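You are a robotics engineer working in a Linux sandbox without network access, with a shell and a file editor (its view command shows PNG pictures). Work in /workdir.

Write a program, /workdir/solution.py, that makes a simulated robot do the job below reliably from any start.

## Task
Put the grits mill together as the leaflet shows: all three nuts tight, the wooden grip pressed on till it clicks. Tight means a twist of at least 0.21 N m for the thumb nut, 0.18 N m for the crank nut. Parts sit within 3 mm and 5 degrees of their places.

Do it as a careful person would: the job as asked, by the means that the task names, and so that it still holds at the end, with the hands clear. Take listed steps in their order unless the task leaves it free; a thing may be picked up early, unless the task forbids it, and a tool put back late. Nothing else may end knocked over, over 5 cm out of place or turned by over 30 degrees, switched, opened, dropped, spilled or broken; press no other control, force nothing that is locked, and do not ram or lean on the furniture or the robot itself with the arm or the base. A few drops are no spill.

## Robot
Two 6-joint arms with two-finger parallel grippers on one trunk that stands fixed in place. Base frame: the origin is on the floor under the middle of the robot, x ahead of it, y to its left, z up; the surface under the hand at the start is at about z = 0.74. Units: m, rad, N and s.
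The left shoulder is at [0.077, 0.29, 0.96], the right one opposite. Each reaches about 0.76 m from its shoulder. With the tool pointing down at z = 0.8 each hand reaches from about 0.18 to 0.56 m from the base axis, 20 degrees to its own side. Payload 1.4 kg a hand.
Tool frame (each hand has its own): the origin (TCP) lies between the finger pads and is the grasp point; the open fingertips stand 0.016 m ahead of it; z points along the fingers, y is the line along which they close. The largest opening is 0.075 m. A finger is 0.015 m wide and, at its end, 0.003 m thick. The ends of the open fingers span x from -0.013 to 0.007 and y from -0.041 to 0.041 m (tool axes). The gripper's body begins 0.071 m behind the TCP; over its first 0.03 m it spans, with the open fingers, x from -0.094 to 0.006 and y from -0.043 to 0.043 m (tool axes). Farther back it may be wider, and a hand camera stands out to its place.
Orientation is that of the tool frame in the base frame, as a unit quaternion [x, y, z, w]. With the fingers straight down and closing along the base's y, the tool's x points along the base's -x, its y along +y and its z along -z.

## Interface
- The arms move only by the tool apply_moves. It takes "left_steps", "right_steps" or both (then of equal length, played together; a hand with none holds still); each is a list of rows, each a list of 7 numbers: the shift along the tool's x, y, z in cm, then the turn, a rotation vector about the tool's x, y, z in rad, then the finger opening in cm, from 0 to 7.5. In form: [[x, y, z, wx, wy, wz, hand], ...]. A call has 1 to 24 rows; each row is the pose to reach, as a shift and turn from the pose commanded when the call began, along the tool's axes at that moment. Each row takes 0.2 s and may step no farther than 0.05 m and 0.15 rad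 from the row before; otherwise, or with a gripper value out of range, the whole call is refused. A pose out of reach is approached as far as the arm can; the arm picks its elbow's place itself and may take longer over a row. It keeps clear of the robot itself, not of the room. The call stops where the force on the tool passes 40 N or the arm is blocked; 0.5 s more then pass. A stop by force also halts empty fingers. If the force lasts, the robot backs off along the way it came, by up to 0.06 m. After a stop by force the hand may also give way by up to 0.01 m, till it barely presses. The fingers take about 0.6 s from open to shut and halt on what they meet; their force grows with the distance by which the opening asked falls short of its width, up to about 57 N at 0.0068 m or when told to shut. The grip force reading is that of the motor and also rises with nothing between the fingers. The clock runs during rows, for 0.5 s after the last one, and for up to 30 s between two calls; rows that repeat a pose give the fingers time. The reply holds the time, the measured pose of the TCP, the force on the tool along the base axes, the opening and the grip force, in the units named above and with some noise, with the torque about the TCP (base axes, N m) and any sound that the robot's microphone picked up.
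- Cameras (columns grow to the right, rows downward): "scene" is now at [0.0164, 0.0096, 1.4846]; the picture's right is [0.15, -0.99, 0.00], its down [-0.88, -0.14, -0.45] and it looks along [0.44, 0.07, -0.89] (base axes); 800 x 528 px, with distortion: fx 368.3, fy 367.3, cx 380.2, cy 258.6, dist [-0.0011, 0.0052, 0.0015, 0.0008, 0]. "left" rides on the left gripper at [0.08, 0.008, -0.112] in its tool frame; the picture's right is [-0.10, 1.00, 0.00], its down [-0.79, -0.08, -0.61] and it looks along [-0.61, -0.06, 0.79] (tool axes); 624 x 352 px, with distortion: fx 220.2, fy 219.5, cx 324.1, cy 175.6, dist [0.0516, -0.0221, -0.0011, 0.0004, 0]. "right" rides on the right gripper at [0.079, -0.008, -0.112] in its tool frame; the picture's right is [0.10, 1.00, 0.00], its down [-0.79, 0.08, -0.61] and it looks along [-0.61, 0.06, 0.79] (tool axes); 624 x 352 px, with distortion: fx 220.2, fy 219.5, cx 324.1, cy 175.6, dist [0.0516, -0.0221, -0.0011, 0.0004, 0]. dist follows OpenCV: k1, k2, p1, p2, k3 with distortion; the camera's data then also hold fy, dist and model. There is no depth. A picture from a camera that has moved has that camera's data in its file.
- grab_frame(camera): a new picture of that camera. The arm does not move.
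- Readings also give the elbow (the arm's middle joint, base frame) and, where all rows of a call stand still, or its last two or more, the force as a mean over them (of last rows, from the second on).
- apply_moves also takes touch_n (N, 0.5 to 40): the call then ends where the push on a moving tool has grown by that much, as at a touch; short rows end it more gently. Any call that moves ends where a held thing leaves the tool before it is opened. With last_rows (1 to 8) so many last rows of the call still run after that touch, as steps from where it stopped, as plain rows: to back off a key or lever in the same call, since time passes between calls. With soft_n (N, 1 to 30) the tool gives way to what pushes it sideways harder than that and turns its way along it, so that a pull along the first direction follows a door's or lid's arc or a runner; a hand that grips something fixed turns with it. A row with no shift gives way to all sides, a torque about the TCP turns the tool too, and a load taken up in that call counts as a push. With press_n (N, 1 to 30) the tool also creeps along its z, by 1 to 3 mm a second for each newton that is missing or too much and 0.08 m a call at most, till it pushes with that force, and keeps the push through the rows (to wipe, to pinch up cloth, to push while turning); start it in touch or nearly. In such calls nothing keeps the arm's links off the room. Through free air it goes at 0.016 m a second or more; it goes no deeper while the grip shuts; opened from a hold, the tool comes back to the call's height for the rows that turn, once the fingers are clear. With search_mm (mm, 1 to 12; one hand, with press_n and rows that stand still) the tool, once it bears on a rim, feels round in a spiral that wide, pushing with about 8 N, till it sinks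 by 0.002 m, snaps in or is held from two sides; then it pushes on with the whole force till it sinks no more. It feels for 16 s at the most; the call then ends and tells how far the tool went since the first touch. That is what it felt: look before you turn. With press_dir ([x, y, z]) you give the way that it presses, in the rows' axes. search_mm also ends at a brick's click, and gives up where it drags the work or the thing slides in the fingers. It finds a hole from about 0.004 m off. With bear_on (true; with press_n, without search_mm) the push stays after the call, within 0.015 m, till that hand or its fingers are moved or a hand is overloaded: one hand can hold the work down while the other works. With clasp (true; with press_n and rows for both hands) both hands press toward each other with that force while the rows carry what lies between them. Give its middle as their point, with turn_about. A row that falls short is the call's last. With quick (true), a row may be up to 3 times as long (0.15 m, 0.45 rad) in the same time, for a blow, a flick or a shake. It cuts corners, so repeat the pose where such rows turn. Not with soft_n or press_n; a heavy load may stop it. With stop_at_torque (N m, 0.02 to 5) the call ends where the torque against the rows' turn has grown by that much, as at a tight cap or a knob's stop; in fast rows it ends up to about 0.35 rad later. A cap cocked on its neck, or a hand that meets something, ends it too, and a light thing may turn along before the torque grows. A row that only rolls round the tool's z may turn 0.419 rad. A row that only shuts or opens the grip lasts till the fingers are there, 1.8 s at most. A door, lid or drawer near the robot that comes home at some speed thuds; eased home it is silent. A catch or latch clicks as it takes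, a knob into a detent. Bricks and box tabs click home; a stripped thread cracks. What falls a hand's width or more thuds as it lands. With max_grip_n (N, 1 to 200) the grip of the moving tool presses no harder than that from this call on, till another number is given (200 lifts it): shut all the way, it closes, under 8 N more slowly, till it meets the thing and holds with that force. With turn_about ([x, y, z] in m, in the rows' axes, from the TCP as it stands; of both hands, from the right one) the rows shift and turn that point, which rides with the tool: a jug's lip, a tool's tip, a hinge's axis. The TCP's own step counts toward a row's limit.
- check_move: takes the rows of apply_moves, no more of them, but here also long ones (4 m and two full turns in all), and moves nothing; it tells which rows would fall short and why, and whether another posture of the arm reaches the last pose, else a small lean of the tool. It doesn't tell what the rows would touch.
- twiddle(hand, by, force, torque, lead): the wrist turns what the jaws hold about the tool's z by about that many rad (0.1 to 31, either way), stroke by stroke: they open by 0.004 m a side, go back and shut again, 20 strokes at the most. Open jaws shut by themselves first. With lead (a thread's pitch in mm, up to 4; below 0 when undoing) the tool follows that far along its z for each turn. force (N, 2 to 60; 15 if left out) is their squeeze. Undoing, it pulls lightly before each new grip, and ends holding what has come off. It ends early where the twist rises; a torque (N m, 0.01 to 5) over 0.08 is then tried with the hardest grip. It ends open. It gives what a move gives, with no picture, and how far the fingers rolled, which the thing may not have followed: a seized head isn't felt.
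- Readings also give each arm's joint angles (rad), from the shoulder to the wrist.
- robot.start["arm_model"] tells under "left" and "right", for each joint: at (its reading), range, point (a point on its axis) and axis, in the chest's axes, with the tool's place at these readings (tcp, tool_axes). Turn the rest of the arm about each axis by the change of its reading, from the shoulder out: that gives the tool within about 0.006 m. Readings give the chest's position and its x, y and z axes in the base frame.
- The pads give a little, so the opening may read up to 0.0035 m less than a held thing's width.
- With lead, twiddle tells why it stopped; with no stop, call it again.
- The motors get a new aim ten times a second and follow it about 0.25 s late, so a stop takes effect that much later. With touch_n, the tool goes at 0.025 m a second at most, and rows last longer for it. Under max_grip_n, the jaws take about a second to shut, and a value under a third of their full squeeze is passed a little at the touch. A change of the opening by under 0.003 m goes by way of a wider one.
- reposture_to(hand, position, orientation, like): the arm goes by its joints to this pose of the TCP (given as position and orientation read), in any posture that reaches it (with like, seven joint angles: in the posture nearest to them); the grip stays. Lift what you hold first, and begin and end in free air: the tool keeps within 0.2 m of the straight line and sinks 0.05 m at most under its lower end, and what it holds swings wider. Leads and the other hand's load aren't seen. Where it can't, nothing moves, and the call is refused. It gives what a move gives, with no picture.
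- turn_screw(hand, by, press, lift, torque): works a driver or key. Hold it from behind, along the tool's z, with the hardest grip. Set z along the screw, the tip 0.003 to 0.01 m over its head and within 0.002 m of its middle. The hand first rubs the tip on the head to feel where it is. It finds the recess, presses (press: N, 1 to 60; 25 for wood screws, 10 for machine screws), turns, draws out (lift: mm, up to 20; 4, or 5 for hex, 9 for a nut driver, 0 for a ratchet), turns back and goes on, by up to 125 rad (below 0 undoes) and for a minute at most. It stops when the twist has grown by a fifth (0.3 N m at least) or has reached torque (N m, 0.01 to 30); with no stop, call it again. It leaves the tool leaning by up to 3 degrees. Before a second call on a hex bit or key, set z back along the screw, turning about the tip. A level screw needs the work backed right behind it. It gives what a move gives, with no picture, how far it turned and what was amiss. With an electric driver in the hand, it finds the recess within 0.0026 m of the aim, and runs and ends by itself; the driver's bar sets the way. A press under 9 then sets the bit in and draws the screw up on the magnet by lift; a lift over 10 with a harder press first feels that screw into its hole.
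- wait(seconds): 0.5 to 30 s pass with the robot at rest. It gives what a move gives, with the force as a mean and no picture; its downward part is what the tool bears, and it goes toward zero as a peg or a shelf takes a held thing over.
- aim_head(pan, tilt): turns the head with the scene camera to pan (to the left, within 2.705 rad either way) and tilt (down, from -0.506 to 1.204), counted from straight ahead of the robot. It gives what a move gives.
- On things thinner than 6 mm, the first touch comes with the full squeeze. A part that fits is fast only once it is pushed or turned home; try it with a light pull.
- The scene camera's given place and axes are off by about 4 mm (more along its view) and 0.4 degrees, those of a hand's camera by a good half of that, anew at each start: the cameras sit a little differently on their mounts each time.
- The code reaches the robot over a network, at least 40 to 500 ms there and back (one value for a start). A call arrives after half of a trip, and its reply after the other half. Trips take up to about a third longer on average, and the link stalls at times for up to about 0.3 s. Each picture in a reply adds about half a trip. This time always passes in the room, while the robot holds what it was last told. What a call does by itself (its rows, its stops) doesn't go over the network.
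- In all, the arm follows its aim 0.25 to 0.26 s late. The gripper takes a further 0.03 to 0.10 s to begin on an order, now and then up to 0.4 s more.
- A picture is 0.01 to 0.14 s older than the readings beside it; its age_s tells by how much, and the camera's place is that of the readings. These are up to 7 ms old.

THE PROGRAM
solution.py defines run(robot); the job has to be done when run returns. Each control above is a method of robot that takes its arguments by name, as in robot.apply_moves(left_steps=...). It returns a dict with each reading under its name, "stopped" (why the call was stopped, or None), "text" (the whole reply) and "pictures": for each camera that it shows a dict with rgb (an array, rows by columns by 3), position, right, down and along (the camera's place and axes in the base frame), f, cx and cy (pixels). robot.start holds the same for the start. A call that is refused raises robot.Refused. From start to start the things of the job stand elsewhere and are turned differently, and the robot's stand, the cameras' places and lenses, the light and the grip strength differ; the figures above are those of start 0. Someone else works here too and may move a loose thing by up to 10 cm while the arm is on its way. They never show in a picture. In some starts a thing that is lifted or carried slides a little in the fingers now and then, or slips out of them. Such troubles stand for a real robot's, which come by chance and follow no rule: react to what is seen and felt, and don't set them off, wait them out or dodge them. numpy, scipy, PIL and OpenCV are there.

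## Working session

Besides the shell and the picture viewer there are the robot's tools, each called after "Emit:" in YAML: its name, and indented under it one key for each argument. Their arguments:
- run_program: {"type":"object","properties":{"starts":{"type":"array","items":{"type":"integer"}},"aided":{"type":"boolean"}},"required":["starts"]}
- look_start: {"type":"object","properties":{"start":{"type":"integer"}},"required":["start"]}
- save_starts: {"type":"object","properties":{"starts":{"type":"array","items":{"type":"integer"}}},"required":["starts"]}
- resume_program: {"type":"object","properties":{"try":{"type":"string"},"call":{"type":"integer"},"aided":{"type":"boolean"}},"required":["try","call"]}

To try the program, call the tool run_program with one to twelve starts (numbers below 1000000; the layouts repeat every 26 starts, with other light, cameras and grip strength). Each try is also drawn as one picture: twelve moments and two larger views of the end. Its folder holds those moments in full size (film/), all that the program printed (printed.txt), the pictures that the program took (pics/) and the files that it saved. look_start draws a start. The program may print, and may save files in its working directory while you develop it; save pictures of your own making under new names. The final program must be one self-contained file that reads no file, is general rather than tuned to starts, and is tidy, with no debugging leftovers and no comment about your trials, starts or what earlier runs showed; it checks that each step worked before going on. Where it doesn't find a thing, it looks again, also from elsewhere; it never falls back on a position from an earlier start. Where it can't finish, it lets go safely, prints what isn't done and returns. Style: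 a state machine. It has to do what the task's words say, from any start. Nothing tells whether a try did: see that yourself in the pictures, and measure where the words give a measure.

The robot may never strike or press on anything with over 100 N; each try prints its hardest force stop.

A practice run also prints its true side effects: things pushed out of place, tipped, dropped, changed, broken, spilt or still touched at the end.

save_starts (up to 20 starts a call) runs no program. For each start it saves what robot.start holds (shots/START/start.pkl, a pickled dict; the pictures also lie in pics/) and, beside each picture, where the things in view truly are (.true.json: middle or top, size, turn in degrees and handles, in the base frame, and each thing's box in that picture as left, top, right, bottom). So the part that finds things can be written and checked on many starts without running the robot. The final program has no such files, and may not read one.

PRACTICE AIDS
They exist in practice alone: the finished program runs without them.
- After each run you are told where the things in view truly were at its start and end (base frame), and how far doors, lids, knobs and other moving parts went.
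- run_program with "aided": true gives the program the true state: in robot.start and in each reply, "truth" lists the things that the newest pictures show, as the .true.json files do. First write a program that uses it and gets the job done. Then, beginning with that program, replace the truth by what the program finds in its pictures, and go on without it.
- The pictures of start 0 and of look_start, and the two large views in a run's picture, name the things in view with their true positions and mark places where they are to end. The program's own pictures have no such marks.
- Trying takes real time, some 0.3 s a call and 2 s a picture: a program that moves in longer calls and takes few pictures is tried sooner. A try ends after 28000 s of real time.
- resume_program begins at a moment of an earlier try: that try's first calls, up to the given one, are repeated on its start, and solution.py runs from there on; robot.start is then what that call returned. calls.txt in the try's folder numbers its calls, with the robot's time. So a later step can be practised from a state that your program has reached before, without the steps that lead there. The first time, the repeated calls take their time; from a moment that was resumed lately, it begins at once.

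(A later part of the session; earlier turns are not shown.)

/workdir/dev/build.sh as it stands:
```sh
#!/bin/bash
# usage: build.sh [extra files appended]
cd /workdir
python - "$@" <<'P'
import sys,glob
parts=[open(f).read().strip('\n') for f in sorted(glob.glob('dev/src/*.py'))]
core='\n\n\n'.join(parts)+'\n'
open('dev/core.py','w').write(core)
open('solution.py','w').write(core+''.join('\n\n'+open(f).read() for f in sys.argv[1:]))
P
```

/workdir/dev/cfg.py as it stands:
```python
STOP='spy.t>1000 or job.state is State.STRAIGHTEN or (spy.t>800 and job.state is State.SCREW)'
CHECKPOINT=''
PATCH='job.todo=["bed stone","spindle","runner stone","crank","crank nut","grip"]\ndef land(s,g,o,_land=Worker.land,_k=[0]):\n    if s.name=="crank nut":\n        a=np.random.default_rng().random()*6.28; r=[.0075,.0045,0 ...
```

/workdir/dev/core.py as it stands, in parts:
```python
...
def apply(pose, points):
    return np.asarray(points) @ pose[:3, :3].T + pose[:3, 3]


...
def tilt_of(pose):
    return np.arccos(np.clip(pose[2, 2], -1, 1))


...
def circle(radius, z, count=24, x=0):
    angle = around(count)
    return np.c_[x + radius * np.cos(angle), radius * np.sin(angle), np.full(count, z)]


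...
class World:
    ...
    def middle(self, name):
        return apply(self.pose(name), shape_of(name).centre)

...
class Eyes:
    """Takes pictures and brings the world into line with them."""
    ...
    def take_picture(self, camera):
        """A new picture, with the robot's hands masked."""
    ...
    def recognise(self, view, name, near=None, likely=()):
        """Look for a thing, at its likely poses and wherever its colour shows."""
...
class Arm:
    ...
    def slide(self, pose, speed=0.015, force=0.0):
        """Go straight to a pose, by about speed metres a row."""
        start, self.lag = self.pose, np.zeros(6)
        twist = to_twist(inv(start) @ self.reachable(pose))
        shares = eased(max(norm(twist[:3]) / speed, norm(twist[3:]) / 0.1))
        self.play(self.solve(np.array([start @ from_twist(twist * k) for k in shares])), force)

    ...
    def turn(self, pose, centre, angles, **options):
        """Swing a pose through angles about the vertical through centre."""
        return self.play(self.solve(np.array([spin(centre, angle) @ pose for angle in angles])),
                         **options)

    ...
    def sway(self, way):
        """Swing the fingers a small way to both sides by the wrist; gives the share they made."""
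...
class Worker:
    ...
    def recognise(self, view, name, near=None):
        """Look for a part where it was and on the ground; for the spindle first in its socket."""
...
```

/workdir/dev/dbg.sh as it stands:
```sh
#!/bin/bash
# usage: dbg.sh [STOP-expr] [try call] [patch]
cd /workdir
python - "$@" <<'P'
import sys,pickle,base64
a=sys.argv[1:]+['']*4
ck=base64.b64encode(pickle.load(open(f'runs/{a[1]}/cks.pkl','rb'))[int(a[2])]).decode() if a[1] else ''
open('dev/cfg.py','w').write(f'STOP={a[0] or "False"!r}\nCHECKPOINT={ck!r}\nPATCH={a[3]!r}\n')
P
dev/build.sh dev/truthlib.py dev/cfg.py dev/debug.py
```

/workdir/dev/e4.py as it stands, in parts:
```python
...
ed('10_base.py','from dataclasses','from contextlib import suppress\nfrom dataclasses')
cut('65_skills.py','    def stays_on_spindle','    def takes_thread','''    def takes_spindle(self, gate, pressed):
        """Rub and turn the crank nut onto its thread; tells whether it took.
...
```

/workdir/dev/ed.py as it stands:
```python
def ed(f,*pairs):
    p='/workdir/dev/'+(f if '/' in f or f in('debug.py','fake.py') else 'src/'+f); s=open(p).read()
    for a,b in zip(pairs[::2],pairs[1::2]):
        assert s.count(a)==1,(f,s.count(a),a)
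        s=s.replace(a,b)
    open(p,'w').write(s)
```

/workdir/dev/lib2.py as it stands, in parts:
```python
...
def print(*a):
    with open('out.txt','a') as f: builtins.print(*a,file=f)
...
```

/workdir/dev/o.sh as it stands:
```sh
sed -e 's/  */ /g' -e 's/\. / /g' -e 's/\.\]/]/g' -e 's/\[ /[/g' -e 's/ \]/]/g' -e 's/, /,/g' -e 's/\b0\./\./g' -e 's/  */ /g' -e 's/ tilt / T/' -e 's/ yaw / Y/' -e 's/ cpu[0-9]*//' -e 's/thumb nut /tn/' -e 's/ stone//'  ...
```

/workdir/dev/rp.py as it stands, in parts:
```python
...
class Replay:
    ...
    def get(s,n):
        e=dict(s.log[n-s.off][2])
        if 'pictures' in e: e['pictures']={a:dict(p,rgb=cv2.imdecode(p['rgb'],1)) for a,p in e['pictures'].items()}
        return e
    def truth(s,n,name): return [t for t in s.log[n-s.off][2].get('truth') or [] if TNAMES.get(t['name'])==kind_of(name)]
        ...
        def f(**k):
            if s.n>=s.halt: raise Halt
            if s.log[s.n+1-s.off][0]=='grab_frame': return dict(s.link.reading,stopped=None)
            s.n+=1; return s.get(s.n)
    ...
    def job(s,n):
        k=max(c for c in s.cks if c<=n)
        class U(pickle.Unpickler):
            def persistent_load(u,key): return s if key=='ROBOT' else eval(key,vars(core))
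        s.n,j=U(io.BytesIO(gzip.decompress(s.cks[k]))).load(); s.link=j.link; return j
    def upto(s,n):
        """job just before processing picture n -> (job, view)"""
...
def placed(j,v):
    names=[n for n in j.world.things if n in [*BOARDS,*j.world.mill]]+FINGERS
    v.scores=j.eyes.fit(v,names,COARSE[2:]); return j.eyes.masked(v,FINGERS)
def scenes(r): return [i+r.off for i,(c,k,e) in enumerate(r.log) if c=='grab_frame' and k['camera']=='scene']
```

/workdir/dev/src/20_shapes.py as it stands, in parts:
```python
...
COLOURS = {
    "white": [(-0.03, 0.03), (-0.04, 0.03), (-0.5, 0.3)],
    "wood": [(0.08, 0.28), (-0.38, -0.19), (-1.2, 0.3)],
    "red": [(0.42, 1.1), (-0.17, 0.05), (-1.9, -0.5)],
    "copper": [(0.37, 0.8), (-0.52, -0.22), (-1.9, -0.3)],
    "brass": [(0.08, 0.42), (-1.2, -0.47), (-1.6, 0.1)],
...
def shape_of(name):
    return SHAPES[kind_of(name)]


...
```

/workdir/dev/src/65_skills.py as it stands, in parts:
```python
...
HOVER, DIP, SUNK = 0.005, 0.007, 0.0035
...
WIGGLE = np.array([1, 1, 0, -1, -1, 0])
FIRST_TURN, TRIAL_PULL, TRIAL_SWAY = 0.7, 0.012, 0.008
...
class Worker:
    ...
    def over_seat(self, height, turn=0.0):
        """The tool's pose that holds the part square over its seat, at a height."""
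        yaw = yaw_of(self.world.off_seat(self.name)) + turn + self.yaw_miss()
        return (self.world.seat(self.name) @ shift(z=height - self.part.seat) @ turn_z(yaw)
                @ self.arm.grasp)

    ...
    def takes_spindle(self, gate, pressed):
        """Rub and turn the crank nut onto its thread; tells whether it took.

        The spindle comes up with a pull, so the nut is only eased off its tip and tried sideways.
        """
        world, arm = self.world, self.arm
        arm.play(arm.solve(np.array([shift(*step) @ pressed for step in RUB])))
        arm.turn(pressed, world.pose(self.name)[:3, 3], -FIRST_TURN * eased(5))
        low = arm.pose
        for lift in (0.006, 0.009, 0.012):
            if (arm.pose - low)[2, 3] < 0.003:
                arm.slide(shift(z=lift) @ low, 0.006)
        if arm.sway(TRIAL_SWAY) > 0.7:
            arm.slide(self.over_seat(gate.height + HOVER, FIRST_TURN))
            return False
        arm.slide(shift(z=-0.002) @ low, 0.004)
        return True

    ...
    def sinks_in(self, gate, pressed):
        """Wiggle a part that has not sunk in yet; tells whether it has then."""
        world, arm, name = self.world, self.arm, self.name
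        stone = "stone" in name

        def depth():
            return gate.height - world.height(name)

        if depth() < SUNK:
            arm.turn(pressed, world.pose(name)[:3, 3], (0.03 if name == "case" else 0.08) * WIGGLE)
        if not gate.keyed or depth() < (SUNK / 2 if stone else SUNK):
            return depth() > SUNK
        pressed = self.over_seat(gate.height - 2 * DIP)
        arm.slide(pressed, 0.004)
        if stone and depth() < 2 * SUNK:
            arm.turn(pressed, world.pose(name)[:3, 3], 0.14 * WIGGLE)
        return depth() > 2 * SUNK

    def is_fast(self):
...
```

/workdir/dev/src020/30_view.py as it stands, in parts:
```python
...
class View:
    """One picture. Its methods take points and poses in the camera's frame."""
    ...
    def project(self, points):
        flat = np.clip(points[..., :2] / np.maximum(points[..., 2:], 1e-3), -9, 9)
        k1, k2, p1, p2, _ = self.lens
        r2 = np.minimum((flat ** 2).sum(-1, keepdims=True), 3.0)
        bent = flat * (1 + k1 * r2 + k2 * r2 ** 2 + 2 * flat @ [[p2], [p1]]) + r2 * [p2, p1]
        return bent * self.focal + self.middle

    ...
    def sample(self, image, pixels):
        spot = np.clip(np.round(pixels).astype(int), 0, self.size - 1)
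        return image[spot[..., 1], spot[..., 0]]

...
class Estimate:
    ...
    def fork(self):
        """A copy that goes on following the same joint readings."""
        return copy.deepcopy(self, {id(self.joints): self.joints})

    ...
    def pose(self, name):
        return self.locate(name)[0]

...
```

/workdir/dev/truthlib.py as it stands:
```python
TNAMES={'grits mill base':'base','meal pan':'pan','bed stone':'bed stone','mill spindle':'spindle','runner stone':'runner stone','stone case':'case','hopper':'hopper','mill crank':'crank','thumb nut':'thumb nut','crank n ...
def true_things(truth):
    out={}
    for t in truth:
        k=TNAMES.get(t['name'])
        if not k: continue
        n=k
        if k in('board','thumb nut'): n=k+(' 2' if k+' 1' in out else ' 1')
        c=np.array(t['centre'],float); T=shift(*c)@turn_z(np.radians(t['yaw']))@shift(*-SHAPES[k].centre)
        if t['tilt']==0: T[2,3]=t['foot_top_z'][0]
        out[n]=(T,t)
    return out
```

View /workdir/v/a.png

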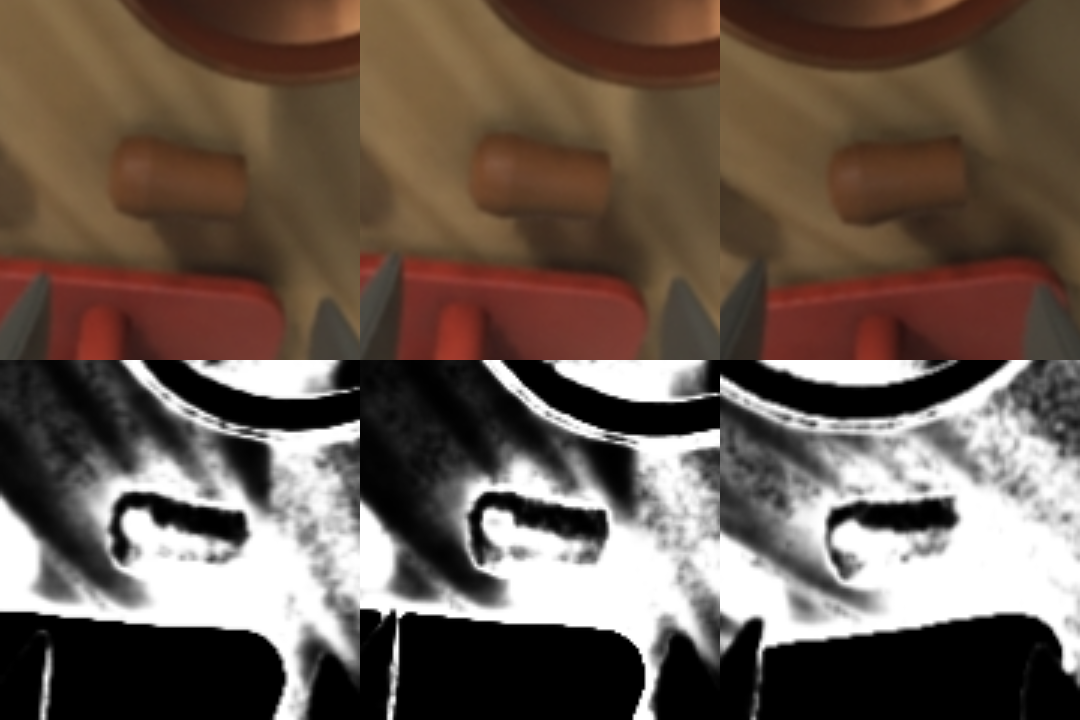

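```bash
cd /workdir/dev; grep -n -A14 "^COLOURS" src/*.py | cut -d- -f3- ; sed -n 150,215p src/30_view.py; cat > t_g.py <<'E'
from rp import *
import glob,re,os
np.set_printoptions(precision=2)
for d in sorted(glob.glob('/workdir/runs/02[34]_*')):
    run=os.path.basename(d); r=Replay(run)
    ns=[int(m) for m in re.findall(r'rec (\d+) [lr] grip',open(d+'/out.txt').read())][:1]+([378,384] if run.endswith('188') else [])
    for n in ns:
        k=min(c for c in r.cks if c>=n) if n!=378 else 375
        if n==378: j,v=r.upto(n); placed(j,v)
        else:
            j=r.job(k); cam=r.log[n-r.off][1]['camera']; v=View(cam+' camera',r.get(n)['pictures'][cam]); v.white=j.eyes.whites[v.camera]
        w=j.world; c=inv(w.pose(v.camera)); P=w.pose('grip')
        pts=apply(c@P,np.array([(x,y,z) for x in(-.005,0,.005) for y in (-.005,0,.005) for z in np.linspace(.008,.032,8)]))
        t=v.sample(v.tones,v.project(pts))-v.white
        ring=apply(c,circle(.035,0,24)+w.middle('grip')); s=v.sample(v.tones,v.project(ring))-v.white
        print(run[-3:],v.camera[0],'white',v.white,'scene',j.eyes.whites['scene camera'],'grip',np.quantile(t,.15,axis=0),np.quantile(t,.85,axis=0),'ring',np.median(s,axis=0))
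E
OMP_NUM_THREADS=1 python t_g.py 2>&1 | sed 's/  */ /g'| cut -c1-250
```

```text
src/20_shapes.py:137:COLOURS = {
    "white": [(-0.03, 0.03), (-0.04, 0.03), (-0.5, 0.3)],
    "wood": [(0.08, 0.28), (-0.38, -0.19), (-1.2, 0.3)],
    "red": [(0.42, 1.1), (-0.17, 0.05), (-1.9, -0.5)],
    "copper": [(0.37, 0.8), (-0.52, -0.22), (-1.9, -0.3)],
    "brass": [(0.08, 0.42), (-1.2, -0.47), (-1.6, 0.1)],
    "walnut": [(0.2, 0.42), (-0.28, -0.1), (-1.8, -0.85)],
    "sand": [(0.1, 0.17), (-0.19, -0.1), (-1.0, -0.1)],
    "cream": [(0.0, 0.07), (-0.17, -0.075), (-0.8, 0.1)],
    "grey": [(-0.02, 0.06), (-0.08, 0.04), (-1.2, -0.42)],
    "steel": [(-0.02, 0.08), (-0.1, 0.04), (-0.9, -0.3)],
    "black": [(-0.05, 0.1), (-0.1, 0.1), (-2.5, -0.85)],
}


        power = (peak * here / (profile[:, 2:-2].mean(2) + 25)) ** 2
        best = np.argsort(-power, 1)[:, :5]
        return (np.take_along_axis(at * peak, best, 1),
                np.take_along_axis(power / (power + 0.06 ** 2), best, 1))

    def support(self, outline):
        """How much of an outline the picture bears out, and how much there is of it."""
        if len(outline.points) == 0:
            return 0.0, 0.0
        offsets, strength = self.edges_near(outline, 2)
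        return (strength * np.exp(-offsets ** 2)).max(1) @ outline.weights, outline.weights.sum()

    def colour_match(self, shape, pose, reach):
        """The shape's colour inside its outline less that outside, for each shift up to reach."""
        front = facing(shape, pose)
        pixels = np.clip(self.project(apply(pose, shape.quads[front])), -50, self.size + 50)
        low = pixels.min((0, 1)).astype(int) - 6
        size = pixels.max((0, 1)).astype(int) + 7 - low
        drawn = paint(np.zeros(size[::-1], np.uint8), pixels - low, 1 + shape.is_trim[front])
        inside = (drawn == 1) & (cv2.erode(drawn, np.ones((2, 2))) > 0)
        outside = (drawn == 0) & (cv2.dilate(drawn, np.ones((9, 9))) > 0)
        crop = np.c_[np.eye(2), reach - low]
        seen = (self.cover > apply(pose, shape.centre)[2]).astype(np.float32)
        seen, like = (cv2.warpAffine(image, crop, tuple(map(int, size + 2 * reach)))
                      for image in (seen, self.likeness(shape.colour)))
        means = []
        for mask in (inside.astype(np.float32), outside.astype(np.float32)):
            total, count = (cv2.matchTemplate(image, mask, cv2.TM_CCORR)
                            for image in (like * seen, seen))
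            means.append(total / np.maximum(count, 0.4 * mask.sum() + 1))
        return means[0] - 0.8 * means[1]

    def best_shift(self, shape, pose, reach):
        """The shift in pixels that best lays a shape on the picture, and how well it does."""
        extent = norm(np.ptp(self.project(apply(pose, shape.points[::10])), axis=0))
        outline = self.outlines([(shape, pose)], max(2.5, extent / 20))[0]
        edges = np.zeros((2 * reach + 1,) * 2, np.float32)
        angles = np.arctan2(outline.normals[:, 1], outline.normals[:, 0])
        for pixel, angle, weight in zip(outline.pixels, angles, outline.weights):
            edge_map = self.edge_maps[round(angle * 8 / PI) % 8]
            edges += weight * cv2.getRectSubPix(edge_map, edges.shape, tuple(pixel))
        score = edges / (outline.weights.sum() + 3) + self.colour_match(shape, pose, reach)
        _, best, _, where = cv2.minMaxLoc(score)
        return np.array(where) - reach, best


# ---------------------------------------------------------------------------- the filter

COARSE, FINE = (12, 9, 6, 4, 2.5, 1.5, 1, 0.7), (4, 2.5, 1.5, 1, 0.7)


class Estimate:
    """A tree of uncertain frames with one joint covariance.

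    Each node has six unknowns: a twist of its frame, or for an arm the errors of its joints.
    """

    def __init__(self, joints=()):
        self.parent, self.frame, self.slot = {}, {}, {}
        self.joints, self.joint_errors = joints, {side: np.zeros(6) for side in joints}
        self.covariance = np.zeros((0, 0))

    def fork(self):
        """A copy that goes on following the same joint readings."""
        return copy.deepcopy(self, {id(self.joints): self.joints})

156 r white [ 0.08 -0.11 5.34] scene [ 0.02 -0.08 5.16] grip [ 0.26 -0.27 -1.09] [ 0.36 -0.15 -0.68] ring [ 0.1 -0.14 -0.23]
163 r white [-0.02 0.01 5.32] scene [-0.04 0.03 5.3 ] grip [ 0.27 -0.32 -1.07] [ 0.36 -0.15 -0.71] ring [ 0.18 -0.25 -0.44]
166 r white [-0. -0.04 5.53] scene [-0. -0.03 5.36] grip [ 0.17 -0.18 -1.3 ] [ 0.26 -0.1 -1.12] ring [-0. -0.02 -0.29]
170 r white [ 0.03 -0.02 5.31] scene [-0.03 0.01 5.27] grip [ 0.26 -0.31 -1.08] [ 0.35 -0.15 -0.65] ring [ 0.17 -0.25 -0.37]
173 r white [-0.02 -0.04 5.27] scene [ 0.01 -0.03 5.3 ] grip [ 0.21 -0.21 -1.03] [ 0.31 -0.1 -0.8 ] ring [ 0. -0.01 -0.04]
179 r white [ 0.04 -0.04 5.38] scene [ 0.01 -0.03 5.25] grip [ 0.29 -0.28 -0.87] [ 0.37 -0.16 -0.54] ring [-0.01 0.01 0.04]
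180 r white [-0.02 -0.01 5.27] scene [-0.03 0. 5.24] grip [ 0.23 -0.17 -1.4 ] [ 0.26 -0.11 -1.18] ring [ 0. -0.03 -0.35]
181 r white [ 0.06 -0.1 5.39] scene [ 0.03 -0.08 5.37] grip [ 0.19 -0.25 -1.24] [ 0.21 -0.23 -1.09] ring [ 0.2 -0.27 -0.67]
182 r white [ 0.02 -0.05 5.39] scene [-0.02 -0.04 5.17] grip [ 0.27 -0.3 -1.07] [ 0.36 -0.14 -0.76] ring [ 0.12 -0.16 -0.42]
185 r white [-0.01 -0.01 5.15] scene [ 0.03 -0.04 5.24] grip [ 0.3 -0.32 -0.92] [ 0.42 -0.12 -0.57] ring [ 0.22 -0.29 -0.24]
186 r white [-0.03 -0.04 5.36] scene [-0.02 -0.04 5.22] grip [ 0.32 -0.32 -0.84] [ 0.38 -0.2 -0.64] ring [ 0.15 -0.25 -0.34]
187 r white [ 0.01 -0.05 5.24] scene [-0.07 0.01 5.4 ] grip [ 0.24 -0.23 -1.32] [ 0.33 -0.11 -0.87] ring [-0. -0.01 -0.27]
188 r white [-0. -0.08 5.31] scene [ 0.04 -0.1 5.26] grip [ 0.23 -0.21 -1.15] [ 0.3 -0.08 -1. ] ring [ 0.17 -0.25 -0.57]
188 r white [-0. -0.08 5.31] scene [ 0.04 -0.1 5.26] grip [ 0.33 -0.3 -1.23] [ 0.39 -0.25 -1.01] ring [ 0.22 -0.26 -0.82]
188 l white [ 0.04 -0.08 5.3 ] scene [ 0.04 -0.1 5.26] grip [ 0.27 -0.19 -1.21] [ 0.33 -0.1 -0.82] ring [ 0.2 -0.23 -0.54]
191 r white [ 0.02 -0.03 5.43] scene [ 0.02 -0.03 5.23] grip [ 0.26 -0.28 -1.12] [ 0.36 -0.14 -0.76] ring [ 0.15 -0.23 -0.36]
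201 r white [-0.02 -0.05 5.31] scene [-0.01 -0.03 5.24] grip [ 0.25 -0.26 -1.07] [ 0.36 -0.12 -0.72] ring [ 0.19 -0.25 -0.53]
203 r white [-0.01 -0.02 5.48] scene [ 0.03 -0.04 5.24] grip [ 0.24 -0.22 -1.27] [ 0.31 -0.11 -0.85] ring [ 0.18 -0.25 -0.61]
204 r white [-0.03 -0.03 5.32] scene [-0.01 -0.04 5.37] grip [ 0.25 -0.25 -0.99] [ 0.34 -0.14 -0.84] ring [ 0.01 -0.01 -0.1 ]
206 r white [-0.02 -0.02 5.43] scene [ 0. -0.04 5.38] grip [ 0.2 -0.16 -1.29] [ 0.25 -0.12 -1.13] ring [ 0. -0.04 -0.27]
```

```bash
cd /workdir/dev; cp -r src src024; sed -i 's/t=v.sample(v.tones,v.project(pts))-v.white/t=v.sample(v.tones,v.project(pts))-v.white; t=t[:,0]+t[:,1]/; s/s=v.sample(v.tones,v.project(ring))-v.white/s=v.sample(v.tones,v.project(ring))-v.white; s=(s[:,0]+s[:,1])[s[:,0]>.12]/; s/print(run.*/print(run[-3:],np.quantile(t,[.05,.5,.95]),np.quantile(s,[.5,.9,1]) if len(s) else "")/' t_g.py; sed -i 's/circle(.035,0,24)+w.middle(.grip.)/np.vstack([circle(.03,-.012,36),circle(.04,-.012,36)])+w.middle("grip")/' t_g.py; OMP_NUM_THREADS=1 python t_g.py 2>&1 | sed 's/  */ /g'| cut -c1-250; sed -n 130,137p src/20_shapes.py; grep -n "white\b" src/*.py | cut -c1-150; ls ../shots | wc -l
```

```text
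156 [0.05 0.09 0.16] [-0.08 -0.04 -0.02]
163 [0.04 0.08 0.13] [-0.06 -0.05 -0.02]
166 [0.05 0.08 0.1 ] 
170 [0.02 0.09 0.12] [-0.08 -0.07 -0. ]
173 [0.07 0.1 0.14] [-0.06 -0.04 -0.03]
179 [0.08 0.1 0.13] 
180 [0.07 0.09 0.13] 
181 [-0.07 -0.04 -0.01] [-0.07 0.08 0.12]
182 [0.04 0.08 0.14] [-0.08 -0.05 0.03]
185 [0.08 0.12 0.2 ] [-0.05 -0.02 0.01]
186 [0.04 0.09 0.12] [-0.1 -0.07 -0.03]
187 [0.07 0.11 0.13] [-0.07 -0.04 -0.03]
188 [0.08 0.12 0.16] [-0.07 -0.05 -0.02]
188 [0.05 0.09 0.13] [-0.05 0.05 0.37]
188 [0.12 0.15 0.19] [-0.04 0.07 0.2 ]
191 [0.06 0.1 0.14] [-0.07 -0.02 -0. ]
201 [0.09 0.11 0.14] [-0.07 -0.05 0.02]
203 [0.09 0.11 0.13] [-0.06 -0.04 0.02]
204 [0.06 0.09 0.12] 
206 [0.05 0.08 0.1 ] 
    "finger-": finger(-1),
    "stand": Shape("black", [np.add(plate(0, 161, 23, 0.01, 797, 859, 80), (0, y, 0))
                             for y in range(-437, 460, 46)]),
    "palm": Shape("black", [plate(-94, 7, 62, 1, -135, -66)]),
}

# The range of log(R/G), log(B/G) and log(G) of each colour, beside the boards' white.
COLOURS = {
src/20_shapes.py:92:    "board": Shape("white", [plate(-125, 125, 150, 12, 0, 10)]),
src/20_shapes.py:93:    "socket": Shape("white", [lathe([(7, 0), (13.6, 0), (13.6, 30), (7, 30)])]),
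src/20_shapes.py:136:# The range of log(R/G), log(B/G) and log(G) of each colour, beside the boards' white.
src/20_shapes.py:138:    "white": [(-0.03, 0.03), (-0.04, 0.03), (-0.5, 0.3)],
src/30_view.py:31:        self.white = np.zeros(3, np.float32)
src/30_view.py:83:            low, high = np.array(COLOURS[colour], np.float32).T + self.white
src/45_eyes.py:39:        view.white = self.whites.get(view.camera, self.whites.get("scene camera", view.white))
src/45_eyes.py:62:    def balance_white(self, view, points):
src/45_eyes.py:63:        """Take the brightest of some points on the boards or the table as white."""
src/45_eyes.py:68:            view.white = self.whites[view.camera] = np.median(bright, axis=0)
src/45_eyes.py:293:            self.balance_white(view, np.vstack([apply(world.pose(name), shape_of(name).cloud(0.01))
src/70_job.py:46:        eyes.balance_white(view, at_height(GRID[42:112:2, 80:330:2].reshape(-1, 2), TABLE))
29
```

```bash
cd /workdir/dev; python - <<'E'
from ed import ed
ed('30_view.py','''            low, high = np.array(COLOURS[colour], np.float32).T + self.white
            off = (self.tones - np.clip(self.tones, low, high)) / np.float32([0.03, 0.035, 0.15])
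            self.colour_maps[colour] = np.exp(-(off ** 2).sum(2))
''','''            red, blue, light = cv2.split(self.tones - self.white)
            tests = zip((red, blue, light, red + blue), COLOURS[colour], (0.03, 0.035, 0.15, 0.035))
            off = sum(((tone - tone.clip(*span)) / leeway) ** 2 for tone, span, leeway in tests)
            self.colour_maps[colour] = np.exp(-off)
''')
ed('20_shapes.py','''# The range of log(R/G), log(B/G) and log(G) of each colour, beside the boards' white.
''','''# The range of log(R/G), log(B/G) and log(G) of each colour, beside the boards' white.
# Walnut differs from the table's wood by the sum of the first two, which is its fourth range.
''','''[(0.2, 0.42), (-0.28, -0.1), (-1.8, -0.85)]''','''[(0.19, 0.44), (-0.34, -0.08), (-1.8, -0.6), (0.05, 0.22)]''')
E
./build.sh; cat > t_g2.py <<'E'
from rp import *
import glob,re,os
NEW=COLOURS['walnut']; OLD=[(0.2, 0.42), (-0.28, -0.1), (-1.8, -0.85)]
def test(j,v,true,near):
    out=[]
    for col in (OLD,NEW):
        COLOURS['walnut']=col; v.colour_maps.clear(); G=[]; f=Eyes.refined; est=j.world.estimate; j.world.estimate=est.fork()
        def g(e,view,n,guess):
            r=f(e,view,n,guess); G.append(r); return r
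        Eyes.refined=g
        try: j.eyes.recognise(v,'grip',near)
        finally: Eyes.refined=f; j.world.estimate=est
        d=lambda x:norm(apply(x.pose,shape_of('grip').centre)[:2]-true['centre'][:2])
        T=lambda x:abs(np.degrees(tilt_of(x.pose))-true['tilt'])<30
        m=lambda c:max([x.score for x in G if c(x)],default=0)
        out.append(f'{m(lambda x:d(x)<.018 and T(x)):.2f}/{m(lambda x:d(x)<.018 and not T(x)):.2f}/{m(lambda x:d(x)>=.018):.2f}')
    return ' > '.join(out)
for d in sorted(glob.glob('/workdir/runs/02[34]_*'))[int(sys.argv[1])::2]:
    run=os.path.basename(d); r=Replay(run); txt=open(d+'/out.txt').read(); o=[run[-3:]]
    n=scenes(r)[1]; j=r.job(min(c for c in r.cks if c>=n)); j.link.reading=r.get(n); r.n=n-1; v=j.eyes.take_picture('scene')
    o.append(test(j,v,r.truth(0,'grip')[0],None))
    for n in [int(m) for m in re.findall(r'rec (\d+) [lr] grip',txt)][:1]+([378,384,426] if run.endswith('188') else []):
        j,v=r.upto(n); v=placed(j,v); o.append(test(j,v,r.truth(n,'grip')[0],j.world.middle('grip')))
    print(' | '.join(o))
E
export OMP_NUM_THREADS=1; time (python t_g2.py 0 > /tmp/a 2>&1 & python t_g2.py 1 > /tmp/b 2>&1; wait); cat /tmp/a /tmp/b | sed 's/0\././g'
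```

```text
Traceback (most recent call last):
  File "/workdir/dev/t_g2.py", line 20, in <module>
    n=scenes(r)[1]; j=r.job(min(c for c in r.cks if c>=n)); j.link.reading=r.get(n); r.n=n-1; v=j.eyes.take_picture('scene')
                                                                                                ~~~~~~~~~~~~~~~~~~~^^^^^^^^^
  File "/workdir/dev/core.py", line 969, in take_picture
    balls = hand_balls(round(self.link.reading[f"{side}_grip_width"], 2))
                             ~~~~~~~~~~~~~~~~~^^^^^^^^^^^^^^^^^^^^^^
KeyError: 'left_grip_width'
Traceback (most recent call last):
  File "/workdir/dev/t_g2.py", line 20, in <module>
    n=scenes(r)[1]; j=r.job(min(c for c in r.cks if c>=n)); j.link.reading=r.get(n); r.n=n-1; v=j.eyes.take_picture('scene')
                                                                                                ~~~~~~~~~~~~~~~~~~~^^^^^^^^^
  File "/workdir/dev/core.py", line 969, in take_picture
    balls = hand_balls(round(self.link.reading[f"{side}_grip_width"], 2))
                             ~~~~~~~~~~~~~~~~~^^^^^^^^^^^^^^^^^^^^^^
KeyError: 'right_grip_width'
real	0m1.040s
user	0m1.464s
sys	0m0.202s
```

```bash
cd /workdir/dev; sed -i 's/j.link.reading=r.get(n); //' t_g2.py; export OMP_NUM_THREADS=1; time (python t_g2.py 0 > /tmp/a 2>&1 & python t_g2.py 1 > /tmp/b 2>&1; wait); cat /tmp/a /tmp/b | sed 's/\b0\././g'
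```

```text
156 | 1.44/1.09/.94 > 1.53/1.17/.00 | 1.31/.88/.00 > 1.47/1.04/.00
163 | 1.46/1.12/.00 > 1.61/1.26/.00 | 1.37/.97/.00 > 1.45/1.03/.00
170 | 1.68/1.44/.00 > 1.59/1.32/.00 | 1.42/.94/.00 > 1.48/.99/.00
173 | 1.57/1.15/.00 > 1.61/1.20/.00 | 1.62/.00/.00 > 1.66/.00/.00
178 | 1.44/1.07/.77 > 1.67/1.30/.00
180 | 1.42/1.16/.00 > 1.56/1.30/.00 | 1.43/1.02/.00 > 1.45/1.04/.00
182 | 1.57/1.22/.00 > 1.56/1.23/.00 | 1.49/.00/.00 > 1.59/.00/.00
186 | 1.38/1.04/.00 > 1.48/.00/.00 | 1.05/.00/.62 > 1.47/.00/.00
188 | 1.33/1.02/.00 > 1.37/1.02/.00 | 1.16/.00/.00 > 1.29/.00/.00 | .00/.00/1.03 > 1.06/.70/.00 | 1.36/.78/.81 > 1.46/.89/.00 | .00/.00/.85 > 1.17/.00/.00
195 | 1.57/1.21/.00 > 1.68/1.32/.00
201 | 1.72/1.39/.00 > 1.72/1.37/.00 | 1.49/1.06/.00 > 1.61/.00/.00
204 | 1.34/.98/.94 > 1.54/1.18/.00 | 1.64/.00/.00 > 1.68/.00/.00
159 | 1.55/1.34/.00 > 1.50/1.23/.00
166 | 1.60/1.14/.00 > 1.62/1.16/.00 | 1.53/.00/.00 > 1.54/.00/.00
172 | 1.59/1.21/.00 > 1.61/1.23/.00
177 | 1.48/1.30/.00 > 1.39/1.23/.00
179 | 1.43/1.13/.87 > 1.51/1.21/.00 | 1.44/.00/.00 > 1.66/.00/.00
181 | 1.25/1.09/.96 > 1.38/1.23/.00 | .00/.00/.86 > 1.36/.99/.00
185 | 1.43/1.14/.00 > 1.55/1.28/.00 | 1.29/.87/.00 > 1.55/1.10/.00
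187 | 1.63/1.20/.00 > 1.65/1.23/.00 | 1.65/.00/.00 > 1.65/.00/.00
191 | 1.43/1.27/.00 > 1.50/1.35/.00 | 1.51/1.06/.00 > 1.58/1.11/.00
198 | 1.54/1.26/.00 > 1.58/1.30/.00
203 | 1.46/1.28/.00 > 1.47/1.29/.00 | 1.41/.84/.00 > 1.57/1.06/.00
206 | 1.24/.98/.66 > 1.41/1.17/.00 | 1.36/.00/.00 > 1.38/.00/.00
real	0m46.259s
user	1m11.824s
sys	0m2.209s
```

```bash
cd /workdir/dev; python - <<'E'
from ed import ed
ed('65_skills.py','''        if not gate.keyed or depth() < (SUNK / 2 if stone else SUNK):
            return depth() > SUNK
        pressed = self.over_seat(gate.height - 2 * DIP)
        arm.slide(pressed, 0.004)
        if stone and depth() < 2 * SUNK:
            arm.turn(pressed, world.pose(name)[:3, 3], 0.14 * WIGGLE)
        return depth() > 2 * SUNK
''','''        if not gate.keyed:
            return depth() > SUNK
        for least in (SUNK / 2, 1.3 * SUNK) if stone else (SUNK,):
            if least < depth() < 2 * SUNK:
                pressed = self.over_seat(gate.height - 2 * DIP)
                arm.slide(pressed, 0.004)
                if stone and depth() < 2 * SUNK:
                    arm.turn(pressed, world.pose(name)[:3, 3], 0.14 * WIGGLE)
        return depth() > 2 * SUNK
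''','arm.sway(TRIAL_SWAY) > 0.7','arm.sway(TRIAL_SWAY) > 0.55')
E
./build.sh; for d in ../runs/01[6-9]_* ../runs/020_*; do s=${d##*start}; [ -f $d/out.txt ] && echo "$(basename $d | cut -c1-3) L$((s%26)) $(grep -E '^#' $d/out.txt | tail -1 | cut -d' ' -f2,4-) | $(grep -E '^#.*SET_DOWN' $d/out.txt | cut -d' ' -f5- | tr '\n' ',')"; done
```

```text
017 L0 t789 PICK thumb nut 2 | 
017 L14 t1621 CHECK crank | 
017 L17 t663 PICK thumb nut 1 | 
017 L22 t1609 PICK hopper | hopper,
018 L2 t688 CHOOSE base | hopper,
018 L3 t1712 PRESS grip | hopper,thumb nut 1,grip,
018 L4 t1732 PICK grip | thumb nut 2,thumb nut 1,
018 L5 t600 CHOOSE base | hopper,
018 L7 t1770 PRESS grip | crank nut,grip,
018 L8 t1233 PICK crank | hopper,grip,thumb nut 2,
018 L9 t752 CHOOSE base | hopper,crank nut,
018 L12 t519 CHOOSE base | 
018 L15 t605 CHOOSE base | thumb nut 1,
018 L16 t1769 SCREW crank nut | hopper,hopper,crank nut,
018 L18 t1726 RECOVER crank | hopper,thumb nut 1,
018 L20 t498 CHOOSE base | 
019 L1 t1595 INSPECT grip | crank,thumb nut 2,
019 L6 t2108 INSPECT grip | thumb nut 1,
019 L11 t1696 PICK crank nut | runner stone,thumb nut 2,
019 L2 t1590 INSPECT grip | hopper,thumb nut 2,
019 L4 t2022 INSPECT grip | thumb nut 1,thumb nut 2,
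019 L5 t1796 INSPECT grip | hopper,
019 L8 t1824 HOLD_CRANK crank nut | hopper,grip,thumb nut 2,
019 L9 t1699 HOLD_CRANK crank nut | hopper,crank nut,
019 L12 t1518 INSPECT grip | thumb nut 2,
019 L15 t1427 INSPECT grip | 
019 L16 t1704 PICK crank nut | hopper,crank nut,crank nut,crank nut,
019 L20 t1701 INSPECT grip | 
020 L6 t1823 INSPECT spindle | 
020 L7 t1855 INSERT crank nut | crank nut,crank nut,crank nut,crank nut,
020 L8 t1930 INSPECT spindle | hopper,grip,thumb nut 1,
020 L9 t2266 INSPECT spindle | hopper,case,
020 L10 t1013 PICK thumb nut 2 | 
020 L11 t2067 INSERT crank nut | thumb nut 2,crank nut,crank nut,crank nut,crank nut,
020 L13 t1560 INSPECT spindle | hopper,
020 L16 t2267 INSPECT spindle | hopper,crank nut,crank nut,crank nut,
020 L18 t2018 INSPECT spindle | hopper,
020 L19 t1822 INSPECT spindle | 
020 L21 t1934 SET_DOWN crank nut | crank,crank nut,crank nut,crank nut,crank nut,
020 L23 t2535 INSERT crank nut | crank nut,crank nut,
```

```bash
cd /workdir/dev; for d in ../runs/019_* ../runs/020_*; do s=${d##*start}; if [ $((s%26)) = 6 -o $((s%26)) = 4 ]; then echo $d; ./o.sh $(basename $d) 130 | awk '/FIND grip/{f=1} f&&!/look|crank|mill/{print} /CHECK grip/{exit}' | head -16; fi; done; cat fake.py | tail -22 | cut -c1-200
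```

```text
../runs/019_start32
#1027 t2064 FIND grip
 rec 1030 r grip True e[6 4 0] T86/86 Y0/176
#1030 t2070 PICK grip
 plan right .84 True [34 2.9 89.2]
 hold grip 24.1 60.1 [-1.3 .1 -.4 2.8 -5.1 -.8] e[6 4 0] T86/85 Y-0/177
#1036 t2082 INSERT grip
 lower .179 est[-86.8 18.2 177] true[-86.9 18.5 176.5] T1/3 Y47/-79
 land .174 [0 0] est[-87 19.5 164.2] true[-87.3 19.8 164.5] T2/2 Y47/-79
 passed True est[-87 19.5 164.2] true[-87.3 19.8 164.5] T2/2 Y47/-79
#1044 t2099 PRESS grip
 ! 1046 heard: snap
 push (0,0,-4) [-1.5 .2 5.4] [-.4 -.5 -.6] est[-87 18.5 150.7] true[-87.3 19.8 150.5] T2/4 Y47/-79
#1046 t2103 LET_GO grip
 released est[-86.4 18.8 153.4] true[-86.9 20.7 152.5] T2/3 Y47/-79
#1049 t2108 CHECK grip
../runs/019_start56
#810 t1970 FIND grip
 rec 813 r grip True e[1 4 2] T93/85 Y1/-19
#813 t1976 PICK grip
 plan right .84 True [29.6 5.5 89.3]
 hold grip 24.400000000000002 49.7 [1.1 .4 .7 1.1 2 3.6] e[1 3 -0] T89/85 Y-3/-14
#819 t1991 INSERT grip
 lower .179 est[-83.1 -27.1 177.7] true[-83.6 -28.7 177.5] T2/6 Y65/88
 land .174 [0 0] est[-83.7 -26.8 166.9] true[-84.6 -27.6 166.5] T1/5 Y65/88
 passed True est[-83.7 -26.8 166.9] true[-84.6 -27.6 166.5] T1/5 Y65/88
#827 t2010 PRESS grip
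 push (0,0,-4) [-.9 .4 5.6] [-.9 .8 1.5] est[-84.4 -25.5 153.9] true[-85.5 -25.6 154.5] T2/7 Y65/89
 ! 830 heard: snap
 push (0,0,-8) [.4 -.4 9.4] [-1.3 -.9 -2.6] est[-85 -27.3 149.7] true[-85.5 -26.6 151.5] T1/6 Y65/89
#830 t2016 LET_GO grip
 released est[-83.6 -26.4 154.4] true[-84.4 -24.6 153.5] T2/2 Y65/88
#833 t2022 CHECK grip
../runs/020_start136
#690 t1688 FIND grip
 rec 693 r grip True e[2 -1 0] T86/86 Y-0/176
#693 t1695 PICK grip
 plan right .84 True [37.8 -1.3 89.5]
 hold grip 24.2 60.4 [-1.2 -1.1 .3 -.7 -6.2 .9] e[5 -3 0] T86/86 Y-0/172
#699 t1709 INSERT grip
 lower .179 est[-78.4 -35.2 178.5] true[-78.4 -35.7 180.5] T2/8 Y41/-89
 land .174 [0 0] est[-77.3 -35.5 169.9] true[-77.6 -35.1 171.5] T3/7 Y41/-89
 passed True est[-79.4 -37.4 165.4] true[-79.1 -36.4 167.5] T2/8 Y40/-90
#710 t1734 PRESS grip
 push (0,0,-4) [-.2 -2.2 5.3] [.6 -4.4 -4.4] est[-80.7 -37.8 148.8] true[-80.1 -39.8 152.5] T1/7 Y39/-91
 ! 713 heard: snap
 push (0,0,-8) [.5 -.4 5.6] [-.2 -4.8 -6.6] est[-81.8 -37.3 146.6] true[-81.4 -38.3 150.5] T2/5 Y39/-91
#713 t1740 LET_GO grip
 released est[-77.5 -34.3 155.3] true[-80 -38.4 152.5] T2/3 Y39/-91
#716 t1746 CHECK grip
Worker.takes_spindle=Worker.takes_thread=lambda *a:True
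Arm.lead=lambda s,j,w,f:np.zeros(6)
def one(n):
    r=R(n); j=r.job=Job(r); j.eyes=FakeEyes(j.world,r); out=[]; t0=time.time(); core.print=lambda *a:out.append('<'+' '.join(a)+'>')
    P=j.planner
    def wrapf(name,fmt):
        f=getattr(P,name)
        def g(*a,**k):
            t=time.time(); m=f(*a,**k); out.append(fmt(m,*a)+(f'({time.time()-t:.0f}s)' if time.time()-t>3 else '')); return m
        setattr(P,name,g)
    ab=lambda n:n[:2]+n[-1]
    wrapf('next_move',lambda m,n,l:f'{ab(n)}{m.arm.side[0].upper()}{m.grasp.dislike*100:.0f}'+('' if m.final else '>'))
    wrapf('shove',lambda m,n,g,l:f'DRAG{m.arm.side[0]}{m.grasp.dislike*100:.0f}:{norm(l)*100:.0f}cm{m.target[:2,3]}')
    wrapf('stroke',lambda m,n,*a:f'~{m.arm.side[0]}{m.grasp.dislike*100:.0f}/{m.angle:.1f}')
    wrapf('crank_hold',lambda m:f'H{m.grasp.dislike:.1f}/{m.angle:.1f}')
    try: j.run()
    except Exception: out.append(traceback.format_exc()[-700:])
    return f'{n} {r.t:.0f}s {r.calls}c {r.pics}p cpu{time.time()-t0:.0f} '+' '.join(out).replace('<The mill is together.>','OK').replace('0/-2.9','').replace('L0','L').replace('R0','R')
if __name__=='__main__':
    from multiprocessing import Pool
    cv2.setNumThreads(1)
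    for x in Pool(2).imap(one,[int(a) for a in sys.argv[1:]] or range(26)): print(x[:900],flush=True)
```

```bash
cd /workdir/dev; ./dbg.sh "spy.t>2400"; python -c "
import ast;ast.parse(open('/workdir/solution.py').read())"; cat cfg.py
```

```text
STOP='spy.t>2400'
CHECKPOINT=''
PATCH=''
```

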